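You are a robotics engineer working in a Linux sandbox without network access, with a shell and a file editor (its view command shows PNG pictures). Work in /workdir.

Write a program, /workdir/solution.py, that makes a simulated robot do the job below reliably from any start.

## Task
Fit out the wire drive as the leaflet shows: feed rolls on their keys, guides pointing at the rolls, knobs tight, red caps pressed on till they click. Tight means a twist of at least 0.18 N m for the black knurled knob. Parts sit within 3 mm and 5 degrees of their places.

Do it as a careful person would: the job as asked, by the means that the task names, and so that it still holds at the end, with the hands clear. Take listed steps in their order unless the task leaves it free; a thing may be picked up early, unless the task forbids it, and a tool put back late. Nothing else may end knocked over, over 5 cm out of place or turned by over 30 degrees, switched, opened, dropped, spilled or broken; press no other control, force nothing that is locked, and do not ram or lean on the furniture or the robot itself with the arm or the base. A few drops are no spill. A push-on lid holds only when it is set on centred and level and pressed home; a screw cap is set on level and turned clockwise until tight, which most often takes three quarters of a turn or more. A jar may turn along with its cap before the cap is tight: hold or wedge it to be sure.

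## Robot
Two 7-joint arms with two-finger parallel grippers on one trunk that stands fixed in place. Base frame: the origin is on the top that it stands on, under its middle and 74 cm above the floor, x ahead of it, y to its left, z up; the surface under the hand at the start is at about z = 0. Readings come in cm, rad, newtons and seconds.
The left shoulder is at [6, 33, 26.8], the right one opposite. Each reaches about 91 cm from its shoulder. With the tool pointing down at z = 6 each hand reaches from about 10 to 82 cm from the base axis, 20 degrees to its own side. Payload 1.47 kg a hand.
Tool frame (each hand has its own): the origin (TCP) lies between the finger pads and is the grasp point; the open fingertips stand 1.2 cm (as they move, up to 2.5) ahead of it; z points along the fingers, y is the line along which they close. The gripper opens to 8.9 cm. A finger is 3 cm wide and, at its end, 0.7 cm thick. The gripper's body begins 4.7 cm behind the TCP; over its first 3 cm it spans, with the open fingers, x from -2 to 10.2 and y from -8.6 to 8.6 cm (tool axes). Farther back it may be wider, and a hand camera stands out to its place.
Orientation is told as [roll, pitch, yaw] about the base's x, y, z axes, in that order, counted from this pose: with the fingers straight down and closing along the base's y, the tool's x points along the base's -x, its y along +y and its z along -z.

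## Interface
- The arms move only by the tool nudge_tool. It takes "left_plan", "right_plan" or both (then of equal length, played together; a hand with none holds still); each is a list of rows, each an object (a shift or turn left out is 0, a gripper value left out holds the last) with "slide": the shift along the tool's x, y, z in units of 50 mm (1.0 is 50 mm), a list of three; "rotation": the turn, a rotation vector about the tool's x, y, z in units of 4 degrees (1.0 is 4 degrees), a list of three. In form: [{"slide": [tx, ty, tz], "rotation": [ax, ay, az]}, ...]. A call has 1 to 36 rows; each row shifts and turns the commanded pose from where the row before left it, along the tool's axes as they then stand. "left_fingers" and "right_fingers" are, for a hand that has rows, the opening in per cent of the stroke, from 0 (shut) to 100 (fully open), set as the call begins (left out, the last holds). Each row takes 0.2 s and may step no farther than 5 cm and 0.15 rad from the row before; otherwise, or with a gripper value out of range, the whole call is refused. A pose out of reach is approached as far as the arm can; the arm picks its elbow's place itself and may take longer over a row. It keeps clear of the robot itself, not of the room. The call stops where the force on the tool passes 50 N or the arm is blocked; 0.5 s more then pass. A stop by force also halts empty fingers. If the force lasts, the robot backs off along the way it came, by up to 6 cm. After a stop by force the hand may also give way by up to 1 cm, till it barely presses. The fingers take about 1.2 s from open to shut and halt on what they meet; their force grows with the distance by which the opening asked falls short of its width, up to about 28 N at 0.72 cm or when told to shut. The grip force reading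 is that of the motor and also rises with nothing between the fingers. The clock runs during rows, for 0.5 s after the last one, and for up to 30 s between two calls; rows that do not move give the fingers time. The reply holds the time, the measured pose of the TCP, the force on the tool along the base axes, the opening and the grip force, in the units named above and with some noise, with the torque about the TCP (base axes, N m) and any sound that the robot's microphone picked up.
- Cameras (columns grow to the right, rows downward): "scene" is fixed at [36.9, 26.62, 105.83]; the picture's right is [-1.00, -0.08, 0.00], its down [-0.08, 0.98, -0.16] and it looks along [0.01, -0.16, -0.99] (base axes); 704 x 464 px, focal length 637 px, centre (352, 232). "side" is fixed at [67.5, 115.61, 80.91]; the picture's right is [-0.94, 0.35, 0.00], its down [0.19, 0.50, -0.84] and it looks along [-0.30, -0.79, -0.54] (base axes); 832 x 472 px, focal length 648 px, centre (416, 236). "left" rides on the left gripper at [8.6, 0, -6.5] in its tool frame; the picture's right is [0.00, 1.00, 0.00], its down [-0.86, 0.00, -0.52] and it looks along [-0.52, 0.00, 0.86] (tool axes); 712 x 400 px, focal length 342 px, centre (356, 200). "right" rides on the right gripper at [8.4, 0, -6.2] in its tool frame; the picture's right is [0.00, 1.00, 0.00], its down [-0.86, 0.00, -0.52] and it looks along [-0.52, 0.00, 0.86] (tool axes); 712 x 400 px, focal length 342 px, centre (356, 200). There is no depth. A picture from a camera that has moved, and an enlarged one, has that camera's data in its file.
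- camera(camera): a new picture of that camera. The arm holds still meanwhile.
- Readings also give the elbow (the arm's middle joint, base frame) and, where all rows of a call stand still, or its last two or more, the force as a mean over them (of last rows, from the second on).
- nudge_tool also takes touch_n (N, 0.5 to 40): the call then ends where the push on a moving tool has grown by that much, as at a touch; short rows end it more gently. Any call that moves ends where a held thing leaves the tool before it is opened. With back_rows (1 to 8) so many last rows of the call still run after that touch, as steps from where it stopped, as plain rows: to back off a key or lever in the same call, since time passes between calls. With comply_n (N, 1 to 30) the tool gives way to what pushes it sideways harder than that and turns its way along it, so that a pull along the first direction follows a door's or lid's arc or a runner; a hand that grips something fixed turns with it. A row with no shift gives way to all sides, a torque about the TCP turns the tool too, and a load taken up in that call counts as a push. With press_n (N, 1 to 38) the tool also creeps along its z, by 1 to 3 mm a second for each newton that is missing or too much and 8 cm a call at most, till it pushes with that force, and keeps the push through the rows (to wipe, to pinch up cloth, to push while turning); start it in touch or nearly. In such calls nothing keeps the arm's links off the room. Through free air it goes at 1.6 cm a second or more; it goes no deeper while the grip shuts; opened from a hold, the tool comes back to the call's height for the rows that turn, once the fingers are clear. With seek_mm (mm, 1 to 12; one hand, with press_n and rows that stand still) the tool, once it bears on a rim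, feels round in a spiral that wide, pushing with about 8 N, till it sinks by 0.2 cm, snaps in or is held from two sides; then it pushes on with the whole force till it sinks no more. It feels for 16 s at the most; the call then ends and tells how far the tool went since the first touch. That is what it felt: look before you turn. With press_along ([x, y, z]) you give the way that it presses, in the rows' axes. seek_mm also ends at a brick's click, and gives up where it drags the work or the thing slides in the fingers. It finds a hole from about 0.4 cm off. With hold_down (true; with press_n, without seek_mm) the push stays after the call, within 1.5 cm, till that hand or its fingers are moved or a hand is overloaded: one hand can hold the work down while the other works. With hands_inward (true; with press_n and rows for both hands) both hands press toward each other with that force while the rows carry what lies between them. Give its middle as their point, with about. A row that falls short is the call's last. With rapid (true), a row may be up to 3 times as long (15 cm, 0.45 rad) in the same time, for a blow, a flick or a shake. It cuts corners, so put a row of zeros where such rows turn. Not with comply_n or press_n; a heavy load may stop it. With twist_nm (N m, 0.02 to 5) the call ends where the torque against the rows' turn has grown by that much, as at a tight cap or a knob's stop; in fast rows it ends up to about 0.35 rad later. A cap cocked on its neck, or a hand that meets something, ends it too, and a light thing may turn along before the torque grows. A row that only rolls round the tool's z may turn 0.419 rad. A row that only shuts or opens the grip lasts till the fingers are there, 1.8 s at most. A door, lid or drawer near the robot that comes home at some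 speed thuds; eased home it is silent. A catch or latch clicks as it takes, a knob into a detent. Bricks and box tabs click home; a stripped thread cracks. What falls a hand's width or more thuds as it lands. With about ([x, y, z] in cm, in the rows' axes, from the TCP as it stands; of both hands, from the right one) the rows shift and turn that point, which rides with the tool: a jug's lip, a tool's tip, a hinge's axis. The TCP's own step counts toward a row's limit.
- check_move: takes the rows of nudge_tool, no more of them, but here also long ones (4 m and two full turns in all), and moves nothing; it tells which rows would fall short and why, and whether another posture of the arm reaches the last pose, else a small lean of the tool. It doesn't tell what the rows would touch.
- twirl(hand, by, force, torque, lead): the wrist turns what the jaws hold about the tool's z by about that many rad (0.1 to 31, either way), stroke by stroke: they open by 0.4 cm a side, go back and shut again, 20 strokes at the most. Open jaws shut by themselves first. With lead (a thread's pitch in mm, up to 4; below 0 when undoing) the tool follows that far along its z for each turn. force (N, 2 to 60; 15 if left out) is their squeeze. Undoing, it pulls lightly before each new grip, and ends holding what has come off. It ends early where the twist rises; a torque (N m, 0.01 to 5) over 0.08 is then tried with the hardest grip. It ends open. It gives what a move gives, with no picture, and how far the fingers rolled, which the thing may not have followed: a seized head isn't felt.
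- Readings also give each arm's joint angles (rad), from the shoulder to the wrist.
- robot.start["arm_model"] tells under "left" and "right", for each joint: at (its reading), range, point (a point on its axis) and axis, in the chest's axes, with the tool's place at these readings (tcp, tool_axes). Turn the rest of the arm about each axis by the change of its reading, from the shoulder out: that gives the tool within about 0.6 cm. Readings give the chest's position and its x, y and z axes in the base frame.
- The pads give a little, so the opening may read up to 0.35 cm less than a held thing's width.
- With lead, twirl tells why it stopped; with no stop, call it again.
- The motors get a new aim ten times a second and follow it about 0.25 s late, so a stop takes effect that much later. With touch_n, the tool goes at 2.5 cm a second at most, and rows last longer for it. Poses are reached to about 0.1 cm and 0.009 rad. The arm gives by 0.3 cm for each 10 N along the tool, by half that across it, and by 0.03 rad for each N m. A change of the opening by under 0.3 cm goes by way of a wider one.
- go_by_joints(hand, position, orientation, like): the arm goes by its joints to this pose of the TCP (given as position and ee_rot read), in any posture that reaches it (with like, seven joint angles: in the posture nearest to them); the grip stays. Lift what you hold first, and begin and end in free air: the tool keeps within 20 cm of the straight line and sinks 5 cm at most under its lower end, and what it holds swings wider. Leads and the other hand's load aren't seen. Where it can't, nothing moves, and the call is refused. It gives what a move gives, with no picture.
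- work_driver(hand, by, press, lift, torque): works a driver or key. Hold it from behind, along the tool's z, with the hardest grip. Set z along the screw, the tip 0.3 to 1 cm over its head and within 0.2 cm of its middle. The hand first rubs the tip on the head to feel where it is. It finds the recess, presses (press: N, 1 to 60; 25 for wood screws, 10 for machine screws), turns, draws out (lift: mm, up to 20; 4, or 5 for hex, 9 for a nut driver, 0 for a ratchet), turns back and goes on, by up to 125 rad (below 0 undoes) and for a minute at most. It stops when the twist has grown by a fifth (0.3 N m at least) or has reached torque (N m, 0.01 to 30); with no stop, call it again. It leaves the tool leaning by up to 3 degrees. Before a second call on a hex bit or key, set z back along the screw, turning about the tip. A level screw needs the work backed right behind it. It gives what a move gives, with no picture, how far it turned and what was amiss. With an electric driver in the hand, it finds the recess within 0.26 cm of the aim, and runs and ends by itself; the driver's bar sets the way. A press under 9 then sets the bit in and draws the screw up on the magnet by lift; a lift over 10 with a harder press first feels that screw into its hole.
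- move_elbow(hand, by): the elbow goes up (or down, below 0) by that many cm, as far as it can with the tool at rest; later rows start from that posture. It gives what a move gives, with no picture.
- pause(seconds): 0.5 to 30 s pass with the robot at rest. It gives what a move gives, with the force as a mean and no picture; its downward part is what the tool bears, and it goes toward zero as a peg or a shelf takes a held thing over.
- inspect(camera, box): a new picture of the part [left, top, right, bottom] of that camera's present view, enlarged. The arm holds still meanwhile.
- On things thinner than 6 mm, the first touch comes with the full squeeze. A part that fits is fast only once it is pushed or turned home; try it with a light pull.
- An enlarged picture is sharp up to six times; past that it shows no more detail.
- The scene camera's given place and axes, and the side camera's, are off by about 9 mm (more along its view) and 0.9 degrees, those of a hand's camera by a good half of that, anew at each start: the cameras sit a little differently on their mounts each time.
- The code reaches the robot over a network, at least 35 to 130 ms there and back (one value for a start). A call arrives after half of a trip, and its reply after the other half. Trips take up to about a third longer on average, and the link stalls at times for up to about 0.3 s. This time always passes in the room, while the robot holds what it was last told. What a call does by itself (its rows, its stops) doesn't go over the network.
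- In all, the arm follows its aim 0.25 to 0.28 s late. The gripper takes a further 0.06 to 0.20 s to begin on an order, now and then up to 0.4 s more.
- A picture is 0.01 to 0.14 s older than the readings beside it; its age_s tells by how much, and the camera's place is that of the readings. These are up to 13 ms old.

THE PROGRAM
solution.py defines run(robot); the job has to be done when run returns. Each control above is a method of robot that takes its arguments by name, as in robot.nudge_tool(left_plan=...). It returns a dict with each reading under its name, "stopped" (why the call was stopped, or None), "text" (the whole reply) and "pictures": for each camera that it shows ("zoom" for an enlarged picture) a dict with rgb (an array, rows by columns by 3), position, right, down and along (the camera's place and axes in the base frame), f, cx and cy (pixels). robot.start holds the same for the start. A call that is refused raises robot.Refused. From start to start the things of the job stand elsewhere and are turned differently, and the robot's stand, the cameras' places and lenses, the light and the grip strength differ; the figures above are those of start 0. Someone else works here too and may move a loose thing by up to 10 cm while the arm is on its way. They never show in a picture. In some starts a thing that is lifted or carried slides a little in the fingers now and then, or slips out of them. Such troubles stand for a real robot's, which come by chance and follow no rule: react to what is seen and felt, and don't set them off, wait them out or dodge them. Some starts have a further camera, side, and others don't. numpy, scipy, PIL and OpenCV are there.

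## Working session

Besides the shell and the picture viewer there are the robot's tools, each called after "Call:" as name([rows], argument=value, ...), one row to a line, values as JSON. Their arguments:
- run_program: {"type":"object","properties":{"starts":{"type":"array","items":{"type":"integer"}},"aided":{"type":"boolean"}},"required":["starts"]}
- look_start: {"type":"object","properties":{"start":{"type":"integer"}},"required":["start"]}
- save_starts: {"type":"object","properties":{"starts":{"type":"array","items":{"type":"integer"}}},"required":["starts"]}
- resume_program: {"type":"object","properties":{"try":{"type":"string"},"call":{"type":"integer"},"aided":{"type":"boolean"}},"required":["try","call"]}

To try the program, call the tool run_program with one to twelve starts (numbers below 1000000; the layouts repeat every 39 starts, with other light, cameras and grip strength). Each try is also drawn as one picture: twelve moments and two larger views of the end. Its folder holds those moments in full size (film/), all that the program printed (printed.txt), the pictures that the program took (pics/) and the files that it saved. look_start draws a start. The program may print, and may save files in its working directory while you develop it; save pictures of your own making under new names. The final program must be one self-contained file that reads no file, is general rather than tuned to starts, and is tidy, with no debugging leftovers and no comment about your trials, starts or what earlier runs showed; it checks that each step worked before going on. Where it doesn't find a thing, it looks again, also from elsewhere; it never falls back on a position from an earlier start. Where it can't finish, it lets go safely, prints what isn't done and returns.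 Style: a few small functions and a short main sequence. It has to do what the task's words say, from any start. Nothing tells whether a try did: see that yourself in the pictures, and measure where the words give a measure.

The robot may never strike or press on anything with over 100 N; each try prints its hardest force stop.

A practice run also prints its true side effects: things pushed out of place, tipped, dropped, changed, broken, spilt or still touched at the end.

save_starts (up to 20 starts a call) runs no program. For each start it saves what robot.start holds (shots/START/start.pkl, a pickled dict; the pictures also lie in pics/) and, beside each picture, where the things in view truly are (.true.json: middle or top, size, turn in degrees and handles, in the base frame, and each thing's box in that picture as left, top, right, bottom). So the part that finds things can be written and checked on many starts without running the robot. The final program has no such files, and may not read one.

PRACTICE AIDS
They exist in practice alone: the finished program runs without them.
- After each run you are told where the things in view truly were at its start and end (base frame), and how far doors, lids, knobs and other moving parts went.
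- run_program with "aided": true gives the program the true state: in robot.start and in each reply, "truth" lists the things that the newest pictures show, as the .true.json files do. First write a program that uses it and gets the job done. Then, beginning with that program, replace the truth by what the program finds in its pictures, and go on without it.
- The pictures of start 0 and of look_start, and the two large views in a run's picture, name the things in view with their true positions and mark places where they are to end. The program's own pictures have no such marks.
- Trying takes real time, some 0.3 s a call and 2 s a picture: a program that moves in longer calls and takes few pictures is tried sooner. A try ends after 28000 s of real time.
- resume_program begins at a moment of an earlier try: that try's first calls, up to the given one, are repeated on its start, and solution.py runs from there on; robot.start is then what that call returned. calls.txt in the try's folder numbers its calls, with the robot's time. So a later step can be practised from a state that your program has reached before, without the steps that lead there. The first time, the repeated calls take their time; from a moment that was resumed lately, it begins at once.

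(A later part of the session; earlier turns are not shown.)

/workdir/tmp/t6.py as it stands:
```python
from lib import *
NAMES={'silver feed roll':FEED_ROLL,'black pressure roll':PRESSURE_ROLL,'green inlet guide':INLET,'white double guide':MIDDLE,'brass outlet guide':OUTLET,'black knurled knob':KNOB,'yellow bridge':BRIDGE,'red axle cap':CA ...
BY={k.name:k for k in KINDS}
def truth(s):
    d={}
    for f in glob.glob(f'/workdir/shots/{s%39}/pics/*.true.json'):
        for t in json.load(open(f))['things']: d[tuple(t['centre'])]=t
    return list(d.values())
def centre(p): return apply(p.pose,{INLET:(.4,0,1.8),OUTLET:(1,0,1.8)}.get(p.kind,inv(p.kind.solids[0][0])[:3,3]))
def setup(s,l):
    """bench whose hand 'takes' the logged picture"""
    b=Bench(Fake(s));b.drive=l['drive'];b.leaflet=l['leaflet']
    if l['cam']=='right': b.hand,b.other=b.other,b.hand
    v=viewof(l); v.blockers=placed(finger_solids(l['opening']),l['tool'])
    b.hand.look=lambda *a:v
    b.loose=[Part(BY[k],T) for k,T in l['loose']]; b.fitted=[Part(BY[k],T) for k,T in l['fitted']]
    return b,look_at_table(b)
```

```bash
cd /workdir; cat src/f_things.py src/g_bench.py
```

```text
# ---------------------------------------------------------------- the drive and its parts
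# The drive's frame lies on its plate, with x from IN to OUT and y toward the motor.

PLATE = 7.8
TIGHT = 0.26  # N m on a knob, of which 0.18 are needed
TABLE_TOP = box(ORIGIN, (-200, 200), (-200, 200), (-50, 0))
SHAFTS = [pose(x, -1.9) for x in (-3.4, 3.4)]
AXLES = [pose(x, 1.9) for x in (-3.4, 3.4)]
SOCKETS = [pose(x) for x in (-7.8, 0, 7.8)]
DRIVE = Shape(*[(hole(0.75, 0.555, T @ pose(z=-0.07), 4), DARK) for T in SOCKETS],
              *[(lathe([(0, 0), (r, 0), (r, 0.2), (r - 0.02, 0.25), (r - 0.07, 0.27), (0, 0.27)], T), DARK)
                for r, posts in ((1.19, SHAFTS), (0.99, AXLES)) for T in posts], spacing=0.18)
RACK = pose(20, 7, -PLATE)
LEAN = pose(rx=-0.52)
# The leaflet's drawings: how far across and up the sheet, and how dark.
DRAWINGS = [(-15.3, 22.3, 2), (-5.2, 21.3, 1), (4.8, 21.3, 1), (15, 21.3, 1), (-15.3, 12.3, 1), (-5.2, 12.3, 1),
            (4.8, 10.5, 0.7), (-10, 4.3, 2), (10, 3, 2)]


def pins(drive):
    return ([post(drive @ T, 0.5, (0.3, 3.25)) for T in AXLES] + [post(drive @ T, 0.7, (0.3, 1.45)) for T in SHAFTS]
            + [post(drive @ T, 0.3, (1.45, 2.6)) for T in SHAFTS])


@dataclass(eq=False)
class Kind:
    """A kind of part. Its frame lies in the middle of its foot, and x points to its nose or keyway."""
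    name: str
    shape: Shape
    solids: list
    rests: list  # how it can lie on the table, upright first
    pinches: list  # where the pads may close along y, and the width there
    spins: int  # how many equal pinches there are round its z axis
    twins: int  # how many turns about its z axis fit the drive equally

    @property
    def size(self):
        """How far it stands out from its middle."""
        return norm(self.shape.points - Part(self, ORIGIN).middle, axis=1).max()

    def balls(self, T):
        """Points on its surface when it stands at T."""
        return np.pad(apply(T, self.shape.spots[::2]), ((0, 0), (0, 1)))


@dataclass(eq=False)
class Part:
    kind: Kind
    pose: np.ndarray
    quality: float = 0.0

    @property
    def middle(self):
        return apply(self.pose, inv(self.kind.solids[0][0])[:3, 3])

    @property
    def upright(self):
        return self.pose[2, 2] > 0.9

    def solids(self):
        return placed(self.kind.solids, self.pose)


def round_kind(name, tones, radius, height, pinch, profile, twins=24):
    rests = [ORIGIN, pose(0, height / 2, radius, rx=pi / 2)] + [pose(z=height, rx=pi)] * (height > radius)
    return Kind(name, Shape((lathe(profile), tones)), [post(ORIGIN, radius, (0, height))], rests,
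                [(pose(z=pinch), 2 * radius)], 24, twins)


def roll(name, tones, bore, twins):
    profile = [(bore, 0), (1.08, 0), (1.79, 0), (1.79, 1.19), (1.08, 1.19), (bore, 1.19), (bore, 0)]
    return round_kind(name, tones, 1.8, 1.2, 0.75, profile, twins)


def guide(name, tone, *profiles, twins=1):
    """A block on its peg, with a nose or funnel ahead and behind."""
    ends = [(profile, pose(z=1.88, ry=side * pi / 2)) for profile, side in zip(profiles, (1, -1))]
    shape = Shape((brick(0.7, 0.5, (0, 1)), tone), (brick(0.99, 0.69, (1.01, 3.59)), tone),
                  *[(lathe(profile, T, 12), tone) for profile, T in ends])
    solids = [box(ORIGIN, (-1, 1), (-0.7, 0.7), (0, 3.6))] + [post(T, p[0][0] + 0.1, (1, p[-1][1])) for p, T in ends]
    rests = [ORIGIN, pose(0, 1.8, 0.7, rx=pi / 2), pose(0, -1.8, 0.7, rx=-pi / 2), pose(z=3.6, rx=pi)]
    pinches = [(pose(z=2.0), 1.4), (pose(z=3.1), 1.4), (pose(z=3.1, rz=pi / 2), 2.0),
               (pose(z=1.8, rx=pi / 2), 3.6), (pose(z=1.8, rx=-pi / 2), 3.6)]
    return Kind(name, shape, solids, rests, pinches, 2, twins)


NOSE = [(0.4, 1), (0.4, 2.1), (0.16, 3), (0, 3)]
SHORT_NOSE = [(0.4, 1), (0.4, 1.3), (0.16, 2.2), (0, 2.2)]
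FUNNEL = [(0.4, 1), (0.68, 2.2), (0, 2.2)]
FEED_ROLL = roll("feed roll", GREY, 0.76, 1)
PRESSURE_ROLL = roll("pressure roll", [YELLOW, DARK, DARK, DARK, YELLOW, YELLOW], 0.56, 24)
INLET = guide("green guide", GREEN, NOSE, FUNNEL)
MIDDLE = guide("white guide", GREY, SHORT_NOSE, SHORT_NOSE, twins=2)
OUTLET = guide("brass guide", YELLOW, NOSE)
KNOB = round_kind("knob", DARK, 1.3, 2.6, 1.85,
                  [(0, 0), (0.98, 0), (0.98, 1.1), (1.25, 1.1), (1.25, 2.4), (1.13, 2.6), (0, 2.6)])
CAP = round_kind("cap", RED, 0.9, 1.5, 0.8, [(0, 0), (0.9, 0), (0.9, 1.28), (0.7, 1.5), (0, 1.5)])
BRIDGE = Kind("bridge",
              Shape((brick(4.59, 0.89, (0, 1)), YELLOW), *[(hole(0.54, 0.54, pose(x, 0, 1)), DARK) for x in (-3.4, 3.4)]),
              [box(ORIGIN, (-4.6, 4.6), (-0.9, 0.9), (0, 1))], [ORIGIN, pose(0, 0.5, 0.9, rx=pi / 2)],
              [(pose(x, 0, 0.7), 1.8) for x in (0, 2.75, -2.75)], 2, 2)
KINDS = [FEED_ROLL, PRESSURE_ROLL, INLET, MIDDLE, OUTLET, KNOB, BRIDGE, CAP]
# The leaflet's steps: each part, and where its foot comes to rest in the drive's frame.
JOB = ([(FEED_ROLL, T @ pose(z=0.28)) for T in SHAFTS] + [(PRESSURE_ROLL, T @ pose(z=0.28)) for T in AXLES]
       + [(INLET, SOCKETS[0] @ pose(z=-1)), (MIDDLE, SOCKETS[1] @ pose(z=-1)), (OUTLET, SOCKETS[2] @ pose(z=-1, rz=pi))]
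       + [(KNOB, T @ pose(z=1.48)) for T in SHAFTS] + [(BRIDGE, pose(0, 1.9, 1.48))]
       + [(CAP, T @ pose(z=2.48)) for T in AXLES])


# ---------------------------------------------------------------- the bench

class Camera:
    """A camera whose pose is given with each look, since the one in its pictures is a little off."""

    def __init__(self, robot, name):
        self.robot, self.name, self.first = robot, name, View.of(robot.start["pictures"][name])

    def field(self, T):
        """What the camera takes in from the pose T."""
        return View(self.first.shade, T, self.first.f, self.first.centre)

    def look(self, T, point=None, half=3.0, blockers=()):
        """A new picture from the pose T, enlarged round the point if one is given."""
        if point is None:
            return View.of(self.robot.camera(camera=self.name)["pictures"][self.name], T, blockers)
        view = self.field(T)
        size = view.size * np.clip(2 * half * view.scale(point) / view.size[1], 1 / 6, 1)
        corner = np.clip(view.project(point) - size / 2, 0, view.size - size)
        picture = self.robot.inspect(camera=self.name, box=[int(edge) for edge in (*corner, *(corner + size))])
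        return View.of(picture["pictures"]["zoom"], T, blockers)


class Hand(Arm):
    """An arm with its camera, and what it holds."""

    def __init__(self, robot, name):
        super().__init__(robot, name)
        self.camera, self.hold = Camera(robot, name), None
        self.mount = inv(self.tool) @ self.camera.first.T

    @property
    def holding(self):
        return self.hold is not None and self.opening > self.hold.width - 0.5

    def look(self, point=None, half=3.0):
        return self.camera.look(self.tool @ self.mount, point, half, placed(finger_solids(self.opening), self.tool))

    def viewpoints(self, point, away, yaws, pitches):
        """Tool poses from which the camera looks at the point."""
        back = pose(*-apply(self.mount, (0, 0, away)))
        return np.array([pose(*point, 0, pitch, yaw) @ DOWN @ back for yaw, pitch in product(yaws, pitches)])


class Bench:
    """What is known of the table and the things on it; one hand works there and the other stands aside."""

    def __init__(self, robot):
        self.scene, self.hand, self.other = Camera(robot, "scene"), Hand(robot, "left"), Hand(robot, "right")
        self.drive, self.leaflet, self.loose, self.fitted = None, None, [], []
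        self.chance = np.random.default_rng(0)

    def fixtures(self):
        """What stands fixed on the table, and the wall behind it. An unseen leaflet may stand anywhere in its row."""
        D = self.drive
        slope, width = (D @ pose(0, 9, -PLATE), 40) if self.leaflet is None else (self.leaflet, 21.5)
        return TRUNK + [box(D, (-10.8, 10.8), (-5, 5), (-PLATE, 0)), box(D, (-11, 11), (-6, 6), (-PLATE, -7.1)),
                        post(D @ pose(z=-3.9, rx=-pi / 2), 2.9, (4, 14)),
                        box(D @ RACK, (-5.2, 5.2), (-2.4, 2.4), (0, 1.3)),
                        box(slope @ LEAN, (-width, width), (-0.3, 15), (0, 31.5)),
                        box(D, (-200, 200), (42, 99), (-20, 200))]

    def screens(self):
        """What may hide the table from the working hand's camera."""
        return self.fixtures() + self.hand.column + self.other.column

    def solids(self, but=None, hand=None):
        """Everything that the hand has to keep clear of, the table first."""
        parts = [solid for part in self.loose + self.fitted if part is not but for solid in part.solids()]
        arm = self.hand if hand is self.other else self.other
        return [TABLE_TOP] + self.fixtures() + pins(self.drive) + parts + arm.solids()

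    def missing(self):
        return list(Counter(kind for kind, _ in JOB) - Counter(part.kind for part in self.loose + self.fitted))

    def travel(self, hand, q):
        for _ in range(4):
            load = hand.hold.balls() if hand.hold else None
            if all(hand.swing(via) for via in route(hand, q, self.solids(hand=hand), load)):
                return
        raise Failed(f"the {hand.name} arm does not take the posture that is needed")

    def visit(self, goals, costs=0.0):
        """Take the empty hand to the handiest of the goals; False if it can reach none."""
        hand, solids = self.hand, self.solids()
        cost, q = postures_for(hand, solids, goals, goals)
        cost = np.where(gap(solids + hand.column, goals, hand_balls(hand.opening)) > 1.5, cost + costs, np.inf)
        for i in np.argsort(cost)[:min(3, np.isfinite(cost).sum())]:
            try:
                self.travel(hand, q[i])
            except Failed as failure:
                note("Trying another way:", failure)
                continue
            hand.rest()
            return True
        return False

    def park(self, hand):
        """Fold the arm up over its foot, side on to the drive if there is room for that."""
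        q, solids = np.array([[turn, *FOLDED, hand.q[6]] for turn in span(2.8, 0.1)]), self.solids(hand=hand)
        tools = hand.forward(q)
        room = np.minimum(hand.link_gap(solids, q), gap(solids, tools, hand_balls(hand.opening)))
        facing = unit(tools[:, :2, 3] - hand.foot[:2, 3]) @ unit(self.drive[:2, 3] - hand.foot[:2, 3])
        self.travel(hand, q[np.argmin(np.abs(facing) + 0.2 * np.abs(q[:, 0] - hand.q[0]) - np.minimum(room, 2.5))])


# ---------------------------------------------------------------- finding the drive

def drive_guesses(view):
    """Poses at which the picture looks most like the plate, with its dark sockets and collars."""
    x, y = np.meshgrid(span(10, 0.25), span(4.25, 0.25))
    collars = np.hypot(np.abs(x) - 3.4, np.abs(y) - 1.9)
    sockets = (np.abs((x + 3.9) % 7.8 - 3.9) < 0.75) & (np.abs(y) < 0.56)
    pattern = cv2.GaussianBlur(np.float32(1 - sockets - (collars < 1.1) + 0.7 * (collars < 0.55)), (0, 0), 0.8)
    level = np.stack([*np.meshgrid(span(50, 0.25), span(50, 0.25)), np.zeros((401, 401))], -1)
    middle, guesses = view.onto(view.centre, PLATE), []
    for yaw in circle(45) / 2:
        T = pose(*middle, rz=yaw)
        top = cv2.GaussianBlur(view.at(view.project(apply(T, level))).mean(2), (0, 0), 0.6)
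        _, score, _, (column, row) = cv2.minMaxLoc(cv2.matchTemplate(top, pattern, cv2.TM_CCOEFF_NORMED))
        guesses.append((score, T @ pose(column * 0.25 - 40, row * 0.25 - 45.75)))
    guesses = [T for _, T in sorted(guesses, key=lambda guess: -guess[0])]
    return [T for i, T in enumerate(guesses) if all(apart(T, earlier) > 5 for earlier in guesses[:i])][:3]


def fit_drive(view, guess, doubt, spread):
    turns = [guess @ pose(rz=turn) for turn in span(0.08, 0.04)]
    shifts = grid(span(doubt, 0.25), span(doubt, 0.25), span(spread[2], 0.8))
    T = match(view.patch(guess[:3, 3], 14, 5), DRIVE, turns, shifts, pins(guess))[0]
    return refine(view, DRIVE, T, spread, pins(T), reaches=(0.4, 0.3, 0.2, 0.1, 0.07, 0.05))


def find_drive(bench):
    """Look for the drive with the scene camera; draw the arms in and aside where they hide it."""
    scene = bench.scene
    for aside in (0, 12, -24, None):
        for guess in drive_guesses(scene.look(scene.first.T)):
            view = scene.look(scene.first.T, guess[:3, 3], 12)
            fit = max((fit_drive(view, guess @ pose(rz=turn), 0.75, (1, 1, 0, 0, 0, 0.1)) for turn in (0, pi)),
                      key=lambda fit: fit.support)
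            note("drive", fit.support)
            if fit.support > 0.5:
                return fit.pose
        for hand in (bench.hand, bench.other) if aside is not None else ():
            x, y = hand.tool[:2, 3] - hand.foot[:2, 3]
            inward = min(0, 28 - np.hypot(x, y))
            hand.glide(pose(*apply(pose(rz=np.arctan2(y, x)), (inward, aside, 3))) @ hand.tool, 1, touch_n=8)
    raise Failed("the drive was not found")


def fit_leaflet(view, drive):
    """The pose of the leaflet's foot at which its dark drawings best fit the picture, and how well they do."""
    sheet = grid(span(19.5, 1.5), [0], 14 + span(13.5, 1.5))
    ink = sum(dark * np.exp(-((sheet[:, 0] - x) / 4) ** 2 - ((sheet[:, 2] - z) / 2.7) ** 2) for x, z, dark in DRAWINGS)
    ink = unit(ink - ink.mean())
    best = drive @ pose(0, 19, -PLATE)
    grey, cm = view.shade.mean(2), view.scale(apply(best @ LEAN, (0, 0, 14)))
    grey[view.blocked([], 0)] = np.median(grey)
    darkness = np.clip(cv2.GaussianBlur(grey, (0, 0), 4 * cm) - cv2.GaussianBlur(grey, (0, 0), 0.9 * cm), -0.2, 0.4)
    for half, step, turn in ((21, 1.4, 0.45), (1.5, 0.3, 0.08)):
        tries = []
        shifts = grid(span(half, step), span(0.7 * half, 0.7 * step), [0])
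        for yaw in span(turn, turn / 7):
            points = apply(best @ pose(rz=yaw) @ LEAN, sheet) + (shifts @ best[:3, :3].T)[:, None]
            seen = cv2.remap(darkness, np.float32(view.project(points)), None, cv2.INTER_LINEAR)
            scores = unit(seen - seen.mean(1, keepdims=True)) @ ink
            tries.append((scores.max(), best @ pose(*shifts[scores.argmax()], rz=yaw)))
        score, best = max(tries, key=lambda tried: tried[0])
    return best @ pose(y=-0.9), score


def find_leaflet(bench):
    """Look for the leaflet behind the drive, so as to keep clear of it."""
    hand, fits, turns = bench.hand, [], span(0.6, 0.3)
    for across, away in ((0, 42), (-8, 48), (8, 48), (0, 36)):
        goals = hand.viewpoints(apply(bench.drive, (across, 24, 0)), away, yaw_of(bench.drive) + pi / 2 + turns,
                                (0, -0.2, 0.2))
        if bench.visit(goals, np.repeat(np.abs(turns), 3)):
            fits.append(fit_leaflet(hand.look(), bench.drive))
            note("leaflet", *fits[-1])
            if fits[-1][1] > 0.66 or any(apart(fits[-1][0], earlier) < 2.5 for earlier, _ in fits[:-1]):
                return fits[-1][0]
    raise Failed("the leaflet was not found")


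def calibrate(bench):
    """Look at the drive from all sides, and solve for the camera's place on the hand and the drive's pose."""
    hand, sights, leeway = bench.hand, [], span(0.45, 0.15)
    for yaw in yaw_of(bench.drive) + circle(6) + pi / 2:
        aim = bench.drive[:3, 3] + apply(pose(rz=yaw), (0, 3 * (-1) ** len(sights), 0))
        if bench.visit(hand.viewpoints(aim, 17.5, yaw + leeway, (0, 0.25)),
                       np.add.outer(3 * np.abs(leeway), (0, 0.5)).ravel()):
            view = hand.look(bench.drive[:3, 3], 7.5)
            fit = fit_drive(view, bench.drive, 3, (1, 1, 1.6, 0.05, 0.05, 0.1))
            if fit.support > 0.6:
                sights.append((view, fit))
    if len(sights) < 4:
        raise Failed(f"the {hand.name} camera has not seen enough of the drive")

    def drive(x):
        return bench.drive @ pose(x[6], x[7], rz=x[8])

    def errors(x):
        return np.concatenate([fit.errors(view, view.T @ inv(view.T @ pose(*x[:6])) @ drive(x)) for view, fit in sights])

    x = settle(errors, np.array([1, 1, 2, 0.03, 0.03, 0.03, 3, 3, 0.1]), 0.04, 12)
    note("calibration", x, np.median(np.abs(errors(x))), [round(fit.support, 2) for _, fit in sights])
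    if np.median(np.abs(errors(x))) > 0.05:
        raise Failed(f"the {hand.name} camera's pictures of the drive disagree")
    hand.mount, bench.drive = hand.mount @ pose(*x[:6]), drive(x)
    return sights


def find_key(sights, shaft):
    """The angle at which the brass key stands on the shaft."""
    angles = circle(360)
    key = np.r_[grid([0.9], span(0.1, 0.05), (0.5, 0.7, 0.9)), grid((0.78, 0.85), span(0.1, 0.05), [1.1])]
    points = np.array([apply(shaft @ pose(rz=angle), key) for angle in angles])
    score, weight = 0.0, 0.1
    for view, fit in sights:
        r, _, b = view.at(view.project(apply(fit.pose, points))).mean(1).T
        x, y, _ = apply(inv(fit.pose @ shaft), view.eye)
        facing = np.cos(angles - np.arctan2(y, x)).clip(0) ** 2
        score, weight = score + facing * (r - b - np.median(r - b)), weight + facing
    score = ndimage.gaussian_filter1d(score / weight, 4, mode="wrap")
    if score.max() < 0.2:
        raise Failed("a shaft's key was not found")
    return angles[score.argmax()]
```

```bash
cd /workdir; cat src/h_find.py src/i_grasp.py
```

```text
# ---------------------------------------------------------------- finding the parts

SURE = 0.63  # the share of a part's edges that a picture has to bear out


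def look_at_table(bench, point=None, half=3.0):
    """A picture of the working hand, with the colour of the open table in it."""
    view = bench.hand.look(point, half)
    pixels = view.pixels()[::10, ::10]
    ground = view.onto(pixels, 0.05)
    free = ((np.abs(apply(inv(bench.drive), ground)[..., :2]) < (45, 28)).all(-1)
            & ~hidden(bench.screens() + view.blockers, view.eye, ground))
    colours = view.at(pixels)[free if free.sum() > 100 else free | True]
    view.table = np.median(colours[:, 1]) + np.median(colours - colours[:, 1:2], 0)
    return view


def patches(view, screens, near):
    """Tone and place of each patch on the table that may be a part."""
    ground = view.onto(view.pixels(), 1.0)
    free = ~view.blocked(screens, 0.4) & (norm(ground - near, axis=-1) < 60) & (norm(ground - view.eye, axis=-1) < 65)
    tones, cm = view.tones.copy(), view.scale(view.onto(view.centre, 0))
    blue = cv2.GaussianBlur(view.shade[..., 2] - view.shade[..., 0], (0, 0), 0.15 * cm)
    table = free * tones[TABLE] + 1e-3
    blue -= cv2.GaussianBlur(blue * table, (0, 0), 2 * cm) / cv2.GaussianBlur(table, (0, 0), 2 * cm)
    tones[GREY] = (blue > 0.06) * (tones[GREY] + tones[TABLE])
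    for tone in range(TABLE):
        labels, _ = ndimage.label(ndimage.binary_opening((tones[tone] > 0.5) & free, iterations=1 + int(cm / 12)))
        for label, window in enumerate(ndimage.find_objects(labels), 1):
            points = ground[window][labels[window] == label]
            if 0.6 < len(points) / view.scale(points.mean(0)) ** 2 < 45:
                yield tone, points.mean(0)


def examine(view, kind, poses, doubt, screens):
    """The part of this kind that best fits the picture, within doubt of one of the poses."""
    middle = Part(kind, poses[0]).middle
    around = middle + grid(span(4, 1), span(4, 1), [0.6])
    screens = [solid for solid in screens + view.blockers if hidden([solid], view.eye, around).any()]
    view = View(view.shade, view.T, view.f, view.centre, view.table, screens)
    small = view.patch(middle, doubt + kind.size + 1.5, 9)
    T, score = match(small, kind.shape, poses, grid(span(doubt, 0.15), span(doubt, 0.15), [0]), (), 0.35)
    if score < 0.3:
        return Part(kind, T)
    fit = refine(view, kind.shape, T, (0.5, 0.5, 0, 0, 0, 0.2 * (kind.spins == 2 or abs(T[2, 2]) < 0.9)),
                 reaches=(0.3, 0.2, 0.1, 0.06))
    faces = kind.shape.seen(fit.pose, view.eye, screens)[1]
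    u, v = np.clip(small.project(apply(fit.pose, kind.shape.spots[faces])) + 0.5, 0, small.size - 1).astype(int).T
    tone = small.tones[kind.shape.tones[faces], v, u].sum() / (faces.sum() + 1)
    shown = fit.count / kind.shape.seen(fit.pose, view.eye)[0].sum()
    note("  examined", kind.name, fit.pose, score, fit.support, tone, shown)
    return Part(kind, fit.pose, fit.support * min(1, tone / 0.6) * min(1, shown / 0.65))


def identify(bench, view, kinds, point):
    """The part of one of these kinds that best fits the picture at the point, upright or lying."""
    in_rack, found = (np.abs(apply(inv(bench.drive @ RACK), point)[:2]) < (5, 2)).all(), []
    for lying in range(1 if in_rack else 2):
        for kind in kinds:
            for rest in kind.rests[1:] if lying else kind.rests[:1]:
                middle = Part(kind, rest).middle
                x, y, _ = view.onto(view.project(point), middle[2])
                yaws = circle(1 if kind.spins > 2 and abs(rest[2, 2]) > 0.9 else int(15 * kind.size))
                poses = [pose(x, y, 0.2 * in_rack, rz=yaw) @ pose(*-middle[:2]) @ rest for yaw in yaws]
                found.append(examine(view, kind, poses, 1.5, bench.screens()))
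                found[-1].quality -= 0.07 * lying
        if max(part.quality for part in found) > 0.85:
            break
    return max(found, key=lambda part: part.quality)


def in_sight(view, screens, points):
    """Whether a part at each of the points would lie wholly in the picture, with its middle in the clear."""
    around = points[..., None, :] + grid((-2.5, 2.5), (-2.5, 2.5), [1])
    return view.shows(around).all(-1) & ~hidden(screens + view.blockers, view.eye, points)


def notice(bench):
    """Add the missing parts that the hand sees from where it is, after a closer look at each."""
    view = look_at_table(bench)
    guesses = [([kind for kind in KINDS if (kind.shape.tones == tone).mean() > 0.1], point)
               for tone, point in patches(view, bench.screens(), bench.drive[:3, 3])]
    guesses += [((INLET, MIDDLE, OUTLET), slot) for slot in apply(bench.drive @ RACK, grid((-4, 0, 4), [0], [2]))]
    for kinds, point in guesses:
        known = [solid for part in bench.loose for solid in part.solids()]
        if (set(kinds) & set(bench.missing()) and distance(known, point[None])[0] > 0.3
                and in_sight(view, bench.screens(), point)):
            part = identify(bench, look_at_table(bench, point, 1.5 + max(kind.size for kind in kinds)), kinds, point)
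            if part.quality > SURE and part.kind in bench.missing() and distance(known, part.middle[None])[0] > 0.3:
                note("found", part.kind.name, part.pose, part.quality)
                bench.loose.append(part)


def search(bench, near=None, views=12):
    """Look over the table, each time where most is still unseen and first near the given point, till all is found."""
    hand, screens = bench.hand, bench.screens()
    points = apply(bench.drive, grid(span(46, 2), span(32, 2) - 4, [0.8 - PLATE]))
    points = points[distance(screens, points) > 0.8]
    unseen = np.exp(-(norm(points - bench.drive[:3, 3], axis=1) / 30) ** 2)
    if near is not None:
        unseen += 10 * np.exp(-(norm(points[:, :2] - near[:2], axis=1) / 12) ** 2)
    neighbours = np.exp(-(norm(points[:, None] - points, axis=2) / 8) ** 2)

    def seen_from(tool):
        view, blockers = hand.camera.field(tool @ hand.mount), screens + placed(finger_solids(hand.opening), tool)
        return in_sight(view, blockers, points) & (norm(points - view.eye, axis=1) < 45)

    for _ in range(views):
        if not bench.missing():
            return
        best = (neighbours @ unseen).argmax()
        goals = hand.viewpoints(points[best], 30, circle(8) + bench.chance.random(), (0.55, 0.25, -0.1))
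        gains = np.array([unseen[seen_from(goal)].sum() for goal in goals])
        if bench.visit(goals, -5 * gains / (gains.max() + 1e-9)):
            notice(bench)
            unseen[seen_from(hand.tool)] *= 0.2
        unseen *= 1 - 0.5 * neighbours[best]


def find_keyway(view, T):
    """A feed roll's pose, turned so that x points to its keyway."""
    angles = circle(360)
    ring = np.array([apply(T @ pose(rz=angle), grid((0.86, 0.9, 0.94), [0], [1.19])) for angle in angles])
    shade = view.at(view.project(ring)).mean((1, 2))
    notch = ndimage.uniform_filter1d(shade, 22, mode="wrap")
    flanks = [np.roll(ndimage.uniform_filter1d(shade, 10, mode="wrap"), shift) - notch for shift in (20, -20)]
    score = ndimage.gaussian_filter1d(np.sqrt((flanks[0] * flanks[1]).clip(0)), 2, mode="wrap")
    best = score.argmax()
    rival = np.roll(score, -best)[40:-40].max()
    note("keyway", np.degrees(angles[best]), score[best] / (rival + 0.01))
    return T @ pose(rz=angles[best])


# ---------------------------------------------------------------- planning a transfer

PLAY = 0.6  # how much wider than a part the fingers open round it
LIFT, DROP = 1.3, 4.5  # how far the hand goes straight up or down where it takes a part, and where it leaves it
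TILTS = [0] + [side * tilt for tilt in (0.25, 0.52, 0.79, 1.05, 1.3, pi / 2, 2.1, 2.36) for side in (1, -1)]


@dataclass
class Transfer:
    """A way of taking a part to a goal: the tool's pose in the part's frame, and the postures at both ends."""
    kind: Kind
    grasp: np.ndarray
    width: float
    goal: np.ndarray
    pick: np.ndarray
    place: np.ndarray

    def balls(self):
        """The part as it rides on the tool."""
        return self.kind.balls(inv(self.grasp))


def on_drive(T):
    return T[2, 3] > PLATE - 2


def lift_for(T):
    return DROP if on_drive(T) else LIFT


def grasps(kind):
    """Cost, width and tool poses of each way to hold the part, the plainest first."""
    ways = []
    for (rank, (pinch, width)), tilt, aside in product(enumerate(kind.pinches), TILTS, (0, 0.6, -0.6, 1.1, -1.1)):
        tool = pinch @ pose(ry=tilt) @ DOWN @ pose(aside, 0, 0.45 - fingertip(width))
        ways.append((0.8 * rank + 4 * abs(tilt) + 1.5 * abs(aside), width,
                     np.array([pose(rz=spin) for spin in circle(kind.spins)]) @ tool))
    return sorted(ways, key=lambda way: way[0])


def backed_off(tool, rise, length=6.0):
    """The tool so far on its way out from the work: straight up by rise, then back along itself."""
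    return pose(z=min(rise, length)) @ tool @ pose(z=min(0, rise - length))


def crowding(solids, tools, rise, width):
    """The cost of having the hand so near other things on its way out from each of the tool poses."""
    cost, fingers = np.full(len(tools), np.inf), finger_balls(width + PLAY)
    free = (np.abs(tools[:, 2, 1]) < 0.1) & (gap([TABLE_TOP], tools, hand_balls(width)) > 0.12)
    if free.any():
        way = np.array([backed_off(tools[free], rise, length) for length in (0, 0.3, 0.6, 1, 1.5, 2, 3, 4.5, 6)])
        room = np.minimum(gap(solids[1:], way, fingers), gap(solids, way, BODY) - 0.3).min(0)
        cost[free] = np.where(room > 0.08, 3 * np.maximum(0, 0.8 - room), np.inf)
    return cost


def plan_transfer(bench, part, goals):
    """The best way to take the part straight to one of the goals, or None."""
    hand, kind, solids, best, lowest = bench.hand, part.kind, bench.solids(part), None, np.inf
    poses, rises = [part.pose, *goals], [lift_for(part.pose)] + [DROP] * len(goals)
    unfit = np.where(np.subtract.outer(range(kind.spins), range(kind.spins)) % (kind.spins // kind.twins), np.inf, 0)

    def totals(costs):
        return costs[0][:, None] + costs[1:, None] + unfit

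    for plainness, width, tools in grasps(kind)[:1 if kind is KNOB and on_drive(goals[0]) else None]:
        if plainness > lowest - 1.5:
            break
        costs, postures = np.full((len(poses), kind.spins), np.inf), np.zeros((len(poses), kind.spins, 7))
        for cost, T, rise in zip(costs, poses, rises):
            if T is part.pose or np.isfinite(costs[0]).any():
                cost[:] = crowding(solids + hand.column + placed(kind.solids[1:], T), T @ tools, rise, width)
        for cost, q, T, rise in zip(costs, postures, poses, rises):
            free = np.isfinite(cost)
            if free.any() and np.isfinite(totals(costs)).any():
                effort, q[free] = postures_for(hand, solids, T @ tools[free], backed_off(T @ tools[free], rise))
                cost[free] += effort
        total = plainness + totals(costs)
        n, i, k = np.unravel_index(total.argmin(), total.shape)
        if total.min() < lowest:
            lowest = total.min()
            best = Transfer(kind, tools[i], width, goals[n] @ tools[k] @ inv(tools[i]), postures[0, i], postures[n + 1, k])
    return best


def free_spot(bench):
    """A place on the table with room all round, within easy reach."""
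    points = apply(bench.drive, grid(span(32, 2), span(16, 2), [-PLATE]))
    room = distance(bench.solids()[1:] + bench.hand.column, points[:, None] + [(0, 0, 1), (0, 0, 10)], 15)
    reach = np.abs(norm(points - bench.hand.foot[:3, 3], axis=1) - 40)
    return points[np.argmax(np.minimum(room, (8, 15)).sum(1) - 0.2 * reach)]


def plan(bench, part, goal):
    """A transfer straight to the goal, or else to a free spot where the part is easier to take, upright if it can be."""
    spot, turns = free_spot(bench), circle(4) + bench.chance.random() * pi / 2
    detours = [[pose(*spot, rz=turn) @ rest for rest in rests for turn in turns]
               for rests in (part.kind.rests[:1], part.kind.rests[1:3])]
    return next(filter(None, (plan_transfer(bench, part, goals) for goals in [[goal], *detours])), None)


def plan_put_down(bench, hold):
    """Give what the hand holds a new goal, at a free spot on the table."""
    spot, solids = free_spot(bench), bench.solids()
    goals = np.array([pose(*spot, rz=turn) @ rest for rest in hold.kind.rests for turn in circle(12)])
    tools = goals @ hold.grasp
    effort, q = postures_for(bench.hand, solids, tools, backed_off(tools, DROP))
    cost = effort + crowding(solids + bench.hand.column, tools, DROP, hold.width) + 10 * (goals[:, 2, 2] < 0.9)
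    if np.isinf(cost).all():
        raise Failed(f"there is nowhere to put the {hold.kind.name} down")
    hold.goal, hold.place = goals[cost.argmin()], q[cost.argmin()]


def plan_drag(bench, part):
    """The tool's pose with the shut fingertips on top of the part, the posture above it, and a shift into the open."""
    hand, solids, balls = bench.hand, bench.solids(part) + bench.hand.column, part.kind.balls(part.pose)
    shifts = np.array([apply(pose(rz=angle), (length, 0, 0)) for angle in circle(24) for length in (3, 5, 7)])
    ways = np.array([[pose(*shift * share) for share in np.linspace(0, 1, 8)] for shift in shifts])
    room = gap(solids[1:], ways, balls)
    merit = np.where(room.min(1) > np.minimum(room[:, 0] - 0.1, 0.2), room[:, -1] - 0.1 * norm(shifts, axis=1), -np.inf)
    top = pose(*part.middle[:2], balls[:, 2].max())
    tilts, asides = np.array([(tilt, 1.2 * np.sign(tilt) + aside) for tilt in TILTS[:7] for aside in (0, 0.6, -0.6)]).T
    tools = np.array([top @ pose(ry=tilt, rz=yaw) @ DOWN @ pose(aside, 0, -fingertip(0))
                      for tilt, aside in zip(tilts, asides) for yaw in circle(24)])
    plainness = np.repeat(4 * np.abs(tilts) + np.abs(asides), 24) + crowding(solids, tools, LIFT, 0)
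    tools, plainness = tools[np.isfinite(plainness)], plainness[np.isfinite(plainness)]
    for i in np.argsort(-merit)[:min(12, np.isfinite(merit).sum()) if len(tools) else 0]:
        cost = plainness + np.max([crowding(solids, way @ tools, LIFT, 0) for way in ways[i, 1::2]], 0)
        effort, q = postures_for(hand, solids, tools, backed_off(tools, LIFT))
        cost += effort + postures_for(hand, solids, ways[i, -1] @ tools, tools)[0]
        if np.isfinite(cost).any():
            return tools[cost.argmin()], q[cost.argmin()], shifts[i]
    raise Failed(f"the {part.kind.name} lies where the hand cannot get at it")
```

```bash
cd /workdir; cat src/j_work.py; cat tmp/dev.py; cat tmp/t11.py; cat tmp/sim.py
```

```text
# ---------------------------------------------------------------- handling the parts

def withdraw(hand, rise):
    """Leave the work: straight up, then back along the tool."""
    tool = hand.tool
    hand.move(backed_off(tool, rise, rise), 0.5, touch_n=12)
    hand.move(backed_off(tool, rise))


def measure(bench, part):
    """Bring the pose of the part, and those of its neighbours, up to date from just above it."""
    kind, screens, view = part.kind, bench.screens(), look_at_table(bench)
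    for other in bench.loose:
        if other is not part and apart(other.pose, part.pose) < 10 and in_sight(view, screens, other.middle):
            seen = examine(view, other.kind, [other.pose], 0.6, screens)
            other.pose = seen.pose if seen.quality > SURE else other.pose
    view = look_at_table(bench, part.middle, kind.size + 1.5)
    seen = examine(view, kind, [part.pose], 1.0, screens)
    if seen.quality < 0.8 and not on_drive(part.pose):
        seen = max(seen, identify(bench, view, [kind], part.middle), key=lambda one: one.quality + 0.1 * (one is seen))
    note("measured", seen.quality, seen.pose, "was", part.pose, true_near(kind, seen.pose))
    if seen.quality < SURE - 0.1:
        bench.loose.remove(part)
        raise Failed(f"the {kind.name} is not where it was seen")
    part.pose = find_keyway(view, seen.pose) if kind is FEED_ROLL and seen.upright else seen.pose


def drag(bench, part):
    """Put the shut fingertips on a part that is too hemmed in to be gripped, and slide it into the open."""
    hand = bench.hand
    hand.grip(0)
    bench.travel(hand, plan_drag(bench, part)[1])
    hand.rest()
    measure(bench, part)
    tool, q, shift = plan_drag(bench, part)
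    note("drag", tool, shift)
    bench.travel(hand, q)
    hand.move(backed_off(tool, LIFT, LIFT), touch_n=6)
    hand.glide(pose(z=-0.8) @ tool, 0.15, touch_n=2)
    hand.glide(pose(*shift) @ hand.tool, 0.25, press_n=3, press_along=hand.down)
    bench.loose.remove(part)
    withdraw(hand, LIFT)
    search(bench, part.middle + shift)


def approach(bench, kind, goal):
    """Bring the open hand over a part of this kind, with a plan that fits what it sees there; None if it had to drag."""
    hand, parts = bench.hand, [part for part in bench.loose if part.kind is kind]
    if not parts:
        raise Failed(f"no {kind.name} has been found")
    for _ in range(5):
        part, transfer = next(((part, transfer) for part in parts for transfer in [plan(bench, part, goal)] if transfer),
                              (parts[0], None))
        if transfer is None:
            return drag(bench, part)
        note("plan", part.pose @ transfer.grasp, inv(bench.drive) @ transfer.goal)
        hand.grip(transfer.width + PLAY)
        bench.travel(hand, transfer.pick)
        hand.rest()
        planned, parts = part.pose, [part]
        measure(bench, part)
        solids = bench.solids(part) + hand.column
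        if (apart(planned, part.pose) < 1.5 and norm(turn_of(inv(planned) @ part.pose)) < 0.15 and
                crowding(solids, (part.pose @ transfer.grasp)[None], lift_for(part.pose), transfer.width)[0] < np.inf):
            return part, transfer
    raise Failed(f"the {kind.name} could not be measured")


def take(bench, part, transfer):
    """Grip the part and lift it."""
    hand, tool, rise = bench.hand, part.pose @ transfer.grasp, lift_for(part.pose)
    bench.loose.remove(part)
    touched = hand.glide(backed_off(tool, rise, rise), touch_n=5) or hand.glide(tool, 0.3, touch_n=4)
    if not touched:
        hand.grip(0)
    if touched or abs(hand.opening - transfer.width) > 0.3:
        hand.grip(max(hand.opening, transfer.width) + PLAY)
        withdraw(hand, rise)
        raise Failed(f"the fingers did not get the {part.kind.name}")
    x, _, z = (inv(tool) @ hand.tool)[:3, 3]
    transfer.grasp = transfer.grasp @ pose(x, 0, z)
    hand.hold = transfer
    withdraw(hand, rise)


def check_hold(hand):
    """See how the part sits in the fingers, and allow for it if it has slid; returns by how much it has."""
    hold, shape = hand.hold, hand.hold.kind.shape
    expected, pads = hand.tool @ inv(hold.grasp), hand.tool @ pose(z=fingertip(hold.width) - 0.45)
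    middle = Part(hold.kind, expected).middle
    view = hand.look(middle, hold.kind.size + 1.5)
    fit = refine(view, shape, expected, (0.1, 0.05, 0.1, 0.01, 0.02, 0.02), axes=pads)
    note("held", fit.support, fit.count, inv(pads) @ fit.pose @ inv(expected) @ pads, true_near(hold.kind, expected), middle)
    if fit.support < 0.7:
        swings = [pads @ pose(ry=angle) @ inv(pads) @ expected for angle in span(0.6, 0.06)]
        shifts = grid(span(1.2, 0.1), [0], span(1.2, 0.1)) @ pads[:3, :3].T
        start = match(view.patch(middle, hold.kind.size + 2.5, 14), shape, swings, shifts)[0]
        fit = max(fit, refine(view, shape, start, (0.3, 0.05, 0.3, 0.01, 0.1, 0.02), axes=pads),
                  key=lambda one: one.support + 0.08 * (one is fit))
        note("held again", fit.support, fit.count, inv(pads) @ fit.pose @ inv(expected) @ pads)
    moved = view.project(apply(fit.pose, shape.spots)) - view.project(apply(expected, shape.spots))
    slid = norm(moved, axis=1).max() / view.scale(middle)
    note("slid", slid)
    if slid > 0.15:
        hold.grasp = inv(fit.pose) @ hand.tool
    return slid


def carry(bench):
    """Take what the hand holds to just above its goal."""
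    hand, hold = bench.hand, bench.hand.hold
    bench.travel(hand, hold.place)
    hand.move(pose(z=DROP) @ hold.goal @ hold.grasp)
    if not hand.holding:
        raise Failed(f"the {hold.kind.name} has slipped out")
    if check_hold(hand) > 0.15:
        hand.move(pose(z=DROP) @ hold.goal @ hold.grasp, touch_n=6)


def lower(hand):
    """Bring the part down till it touches; returns how far above its goal it then stands."""
    tool = hand.hold.goal @ hand.hold.grasp
    hand.move(pose(z=3.3) @ tool, touch_n=6)
    hand.glide(pose(z=-0.4) @ tool, 0.15, touch_n=5 if on_drive(hand.hold.goal) else 2)
    note("lowered", inv(hand.hold.goal) @ hand.tool @ inv(hand.hold.grasp))
    return hand.tool[2, 3] - tool[2, 3]


def release(hand):
    hand.grip(hand.hold.width + PLAY)
    part, hand.hold = Part(hand.hold.kind, hand.hold.goal), None
    withdraw(hand, DROP)
    return part


def put_down(bench):
    """Set what the hand holds on its goal on the table."""
    carry(bench)
    lower(bench.hand)
    bench.loose.append(release(bench.hand))


def insert(hand):
    """Lower the part onto its pin or into its socket, feeling for the way in if it meets the rim."""
    hold = hand.hold
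    seat, height = (hold.goal @ hold.grasp)[2, 3], lower(hand)
    rim = {KNOB: 0.9, CAP: 0.5}.get(hold.kind, 0.2)
    if height > rim:
        hand.nudge([{}] * 2, press_n=10, seek_mm=3, press_along=hand.down)
        note("sought", inv(hold.goal) @ hand.tool @ inv(hold.grasp))
    if hand.tool[2, 3] - seat > rim + 0.15 or not hand.holding:
        withdraw(hand, DROP)
        raise Failed(f"the {hold.kind.name} did not go in")


def tighten(hand):
    """Screw the knob down till it takes more than the twist that is asked for."""
    for _ in range(6):
        stopped = hand.call("twirl", hand=hand.name, by=31, force=25, torque=TIGHT, lead=1.0)
        if stopped:
            note("twirled", inv(hand.hold.goal) @ hand.tool @ inv(hand.hold.grasp))
            return "torque" in stopped
    return False


def press_home(bench, cap):
    """Push on the cap with the shut fingertips till it clicks."""
    hand = bench.hand
    hand.grip(0)
    tools = np.array([cap.pose @ pose(z=1.5 + fingertip(0), rz=yaw) @ DOWN for yaw in circle(12)])
    if bench.visit(pose(z=3) @ tools):
        hand.glide(min(tools, key=lambda tool: norm(turn_of(inv(tool) @ hand.tool))), 0.3, touch_n=3)
        for force in (20, 30, 38):
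            if "snap" not in hand.heard:
                hand.nudge([{}] * 10, press_n=force)
        withdraw(hand, DROP)
    return "snap" in hand.heard


def height_over_seat(bench, part):
    """How far above its seat the picture shows the part; None if it is not there."""
    view, solids = bench.hand.look(part.middle, part.kind.size + 1.5), bench.solids()[1:]
    start = match(view.patch(part.middle, part.kind.size + 3, 14), part.kind.shape, [part.pose],
                  grid([0], [0], np.arange(-0.1, 2, 0.05)), solids)[0]
    fit = max((refine(view, part.kind.shape, T, (0.05, 0.05, 0.2, 0, 0, 0), solids) for T in (part.pose, start)),
              key=lambda fit: fit.support)
    note("seated", fit.support, fit.count, inv(part.pose) @ fit.pose, true_near(part.kind, part.pose), part.middle)
    return fit.pose[2, 3] - part.pose[2, 3] if fit.support > 0.5 else None


def mount(bench):
    """Fit what the hand holds to the drive, and check that it is home."""
    hand, kind = bench.hand, bench.hand.hold.kind
    carry(bench)
    hand.heard = ""
    insert(hand)
    fast = tighten(hand) if kind is KNOB else True
    part = release(hand)
    fast = press_home(bench, part) if kind is CAP else fast
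    height = height_over_seat(bench, part)
    if height is None or height > 0.25 or not fast:
        bench.loose += [] if height is None else [Part(kind, pose(z=height) @ part.pose)]
        raise Failed(f"the {kind.name} is not home")
    bench.fitted.append(part)


def recover(bench):
    """After a failed step: put down what is still held, and find again what is lost."""
    hand = bench.hand
    if hand.holding:
        plan_put_down(bench, hand.hold)
        put_down(bench)
    hand.hold = None
    search(bench, hand.tool[:3, 3])


def fit(bench, kind, goal):
    """One step of the leaflet, tried till it has worked."""
    count, failed = len(bench.fitted), False
    for _ in range(12):
        try:
            if failed:
                recover(bench)
            failed, found = False, approach(bench, kind, goal)
            if found:
                take(bench, *found)
                (mount if on_drive(found[1].goal) else put_down)(bench)
        except Failed as failure:
            print(f"Trying again: {failure}.")
            note("FAILED", failure)
            failed = True
        if len(bench.fitted) > count:
            return
    raise Failed(f"the {kind.name} could not be fitted")


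def prepare(bench):
    """Find the drive, its keys, the leaflet and the parts; returns each part's goal in the leaflet's order."""
    bench.drive = find_drive(bench)
    bench.hand, bench.other = sorted((bench.hand, bench.other), key=lambda hand: apart(hand.foot, bench.drive))
    bench.park(bench.other)
    sights = calibrate(bench)
    keys = [find_key(sights, shaft) for shaft in SHAFTS]
    note("keys", np.degrees(keys), bench.drive)
    bench.leaflet = find_leaflet(bench)
    search(bench)
    return [(kind, bench.drive @ seat @ pose(rz=key)) for (kind, seat), key in zip_longest(JOB, keys, fillvalue=0)]


def stand_clear(bench):
    """Put down whatever is still held, and take the hand away."""
    try:
        if bench.hand.holding:
            plan_put_down(bench, bench.hand.hold)
            put_down(bench)
        if bench.drive is not None:
            bench.park(bench.hand)
    except Failed as failure:
        print(f"The hand is not clear: {failure}.")


def run(robot):
    bench = Bench(robot)
    try:
        for kind, goal in prepare(bench):
            note("=====", len(bench.fitted), kind.name)
            fit(bench, kind, goal)
        print("The drive is fitted out.")
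    except Failed as failure:
        print(f"Stopped: {failure}. Not fitted: {', '.join(kind.name for kind, _ in JOB[len(bench.fitted):])}.")
    stand_clear(bench)

# ---- development wrapper
import pickle, time, traceback
np.set_printoptions(precision=3, suppress=True, linewidth=170)
LOG = []
STATE = {}
def six(T): return np.r_[T[:3,3],np.degrees(Rotation.from_matrix(T[:3,:3]).as_euler('xyz'))]
def note(*a):
    if a[0] == '  examined': return
    t = STATE['spy'].trace; t.write('    # ' + ' '.join(str(six(x)) if getattr(x, 'shape', 0) == (4, 4) else f'{x:.3f}' if isinstance(x, (float, np.floating)) else str(x) for x in a).replace('np.float64', '') + '\n'); t.flush()
NAMES={'silver feed roll':FEED_ROLL,'black pressure roll':PRESSURE_ROLL,'green inlet guide':INLET,'white double guide':MIDDLE,'brass outlet guide':OUTLET,'black knurled knob':KNOB,'yellow bridge':BRIDGE,'red axle cap':CAP}
def true_near(kind,T):
    c=[t for t in STATE['truth'] or [] if NAMES.get(t['name']) is kind]
    if c:
        t=min(c,key=lambda t:norm(t['centre']-T[:3,3])); return ['true']+[t[k] for k in('centre','yaw','tilt')]
_look = Camera.look
def _logged(self, T, point=None, half=3.0, blockers=()):
    import sys
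    v = _look(self, T, point, half, blockers); b = STATE.get('bench')
    fr = sys._getframe(1)
    while fr.f_code.co_name in ('look', 'look_at_table'): fr = fr.f_back
    h = next((h for h in (b.hand, b.other) if h.name == self.name), None) if b else None
    LOG.append(dict(k=len(LOG), cam=self.name, tag=fr.f_code.co_name, T=v.T, f=v.f, centre=v.centre, point=point, tool=h and h.tool, opening=h and h.opening,
        drive=b and b.drive, leaflet=b and b.leaflet, half=half, mount=h and h.mount, hold=h and h.hold and (h.hold.kind.name, h.hold.grasp), truth=STATE.get('truth'),
        loose=b and [(p.kind.name, p.pose) for p in b.loose], fitted=b and [(p.kind.name, p.pose) for p in b.fitted]))
    STATE['k'] = len(LOG) - 1
    return v
Camera.look = _logged
_init = Bench.__init__
def _binit(self, robot):
    _init(self, robot); STATE['bench'] = self
Bench.__init__ = _binit
class Spy:
    def __init__(s, r): s.r, s.start, s.Refused = r, r.start, r.Refused; s.n = 0; STATE['truth'] = r.start.get('truth'); STATE['spy'] = s; s.trace = open('trace.txt', 'w')
    def __getattr__(s, k):
        def f(**a):
            try: out = getattr(s.r, k)(**a); s.n += 1
            except s.Refused as e: s.trace.write(f'    # REFUSED {k} {e}\n'); raise
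            if k in ('camera', 'inspect'): STATE['truth'] = out.get('truth')
            h = a.get('hand') or ('left' if 'left_plan' in a else 'right')
            s.trace.write(f"{s.n} {k[:5]} {({x: np.round(y, 2).tolist() for x, y in a.items() if 'plan' not in x and x not in ('like', 'position', 'orientation', 'hand', 'camera', 'box')}) or ''} " + (f"pic {len(LOG)}" if k in ('camera', 'inspect') else ' '.join(str(out.get(x)) for x in ('time', h + '_position', h + '_ee_rot', h + '_force', h + '_width')) + ' ' + str(out.get('stopped') or '')[:150]
                + (f" dq {np.abs(np.subtract(a['like'], out[h + '_joint angles'])).max():.2f}" if 'like' in a else '')
                + ' ' + str({x: str(y)[:120] for x, y in out.items() if x not in ('text', 'pictures', 'truth', 'time', 'stopped') and not x.startswith(('left_', 'right_', 'chest', 'stopped')) and 'joints allow' not in x} or '')) + '\n'); s.trace.flush()
            return out
        return f
_run = run
def run(robot):
    t = time.process_time()
    try: _run(Spy(robot))
    except Exception as e: print(repr(e), [f"{x.name}:{x.lineno}" for x in traceback.extract_tb(e.__traceback__)])
    finally:
        pickle.dump(LOG, open('log.pkl', 'wb')); print('cpu', round(time.process_time() - t), 'pictures', len(LOG), 'calls', STATE['spy'].n)
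from sim import *
from multiprocessing import Pool
def work(s):
    SW.clear(); b=world(s); h=b.hand; t0=time.time(); out=[f'park{len(SW)}']; rng=np.random.default_rng(s)
    for kind,seat in JOB:
        goal=b.drive@seat@pose(rz=rng.uniform(0,6.3)*(kind is FEED_ROLL))
        parts=[p for p in b.loose if p.kind is kind]
        if not parts: out.append('?'); b.fitted.append(Part(kind,goal)); continue
        p=parts[0]; txt=''; SW.clear()
        try:
          for n in range(5):
            tr=plan(b,p,goal)
            if not tr:
                tool,q,shift=plan_drag(b,p); setq(h,h.q,0); b.travel(h,q); p.pose=pose(*shift)@p.pose
                txt+=f"[drag {kind.name} {np.degrees(np.arccos(-tool[2,2])):.0f} {(shift@b.drive[:3,:3]).round()[:2]}]"; continue
            tilt=[np.degrees(np.arccos(np.clip(-(T@tr.grasp)[2,2],-1,1))) for T in (p.pose,tr.goal)]
            txt+=(f"{tilt[0]:.0f}" if abs(tilt[0]-tilt[1])<1 else f"{tilt[0]:.0f}/{tilt[1]:.0f}")
            setq(h,h.q,tr.width+PLAY); b.travel(h,tr.pick); b.loose.remove(p); h.hold=tr; b.travel(h,tr.place); h.hold=None
            if on_drive(tr.goal): break
            p=Part(kind,tr.goal); b.loose.append(p); txt+=f'({kind.name})>'
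        except Failed as f: txt+=f'[{kind.name} {f}]'; h.hold=None
        z=max([T[2,3] for T in SW]+[0]); out.append(txt+(f'^{z:.0f}' if z>40 else ''))
        if p in b.loose: b.loose.remove(p)
        b.fitted.append(Part(kind,goal))
    print(s,round(time.time()-t0),' '.join(out),flush=True)
if __name__=='__main__':
    with Pool(2) as p: p.map(work,list(map(int,sys.argv[1:])) or list(DR),1)
from t6 import *
DR=pickle.load(open('/workdir/tmp/drives2.pkl','rb'))
def setq(h,q,opening=None):
    T=h.forward(q); r=dict(h.reply); n=h.name
    r[n+'_joint angles']=q; r[n+'_position']=T[:3,3]; r[n+'_ee_rot']=Rotation.from_matrix((T@DOWN)[:3,:3]).as_euler('xyz')
    if opening is not None: r[n+'_width']=opening
    h.reply=r
SW=[]
Arm.swing=lambda s,q:(setq(s,q),SW.append(s.tool),True)[2]
Arm.nudge=lambda s,*a,**k:None
def part_of(t,side=1):
    k=NAMES[t['name']]; rest=k.rests[0] if t['tilt']<10 else k.rests[side]
    c={INLET:(.4,0,1.8),OUTLET:(1,0,1.8)}.get(k,inv(k.solids[0][0])[:3,3])
    T=pose(rz=np.radians(t['yaw']))@rest
    return Part(k,pose(*(np.array(t['centre'])-apply(T,c)))@T)
def world(s,full=True):
    b=Bench(Fake(s)); b.drive=DR[s][0]
    b.hand,b.other=sorted((b.hand,b.other),key=lambda h:apart(h.foot,b.drive))
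    b.park(b.other)
    if full:
        T=[t for t in truth(s) if t['name']=='leaflet']
        b.leaflet=pose(*T[0]['centre'][:2],rz=np.radians(T[0]['yaw']))@pose(y=-9.65) if T else b.drive@pose(0,19,-PLATE)
        b.loose=[part_of(t,DR[s][2].get(t['name'],1)) for t in truth(s) if t['name']!='leaflet']
    return b
```

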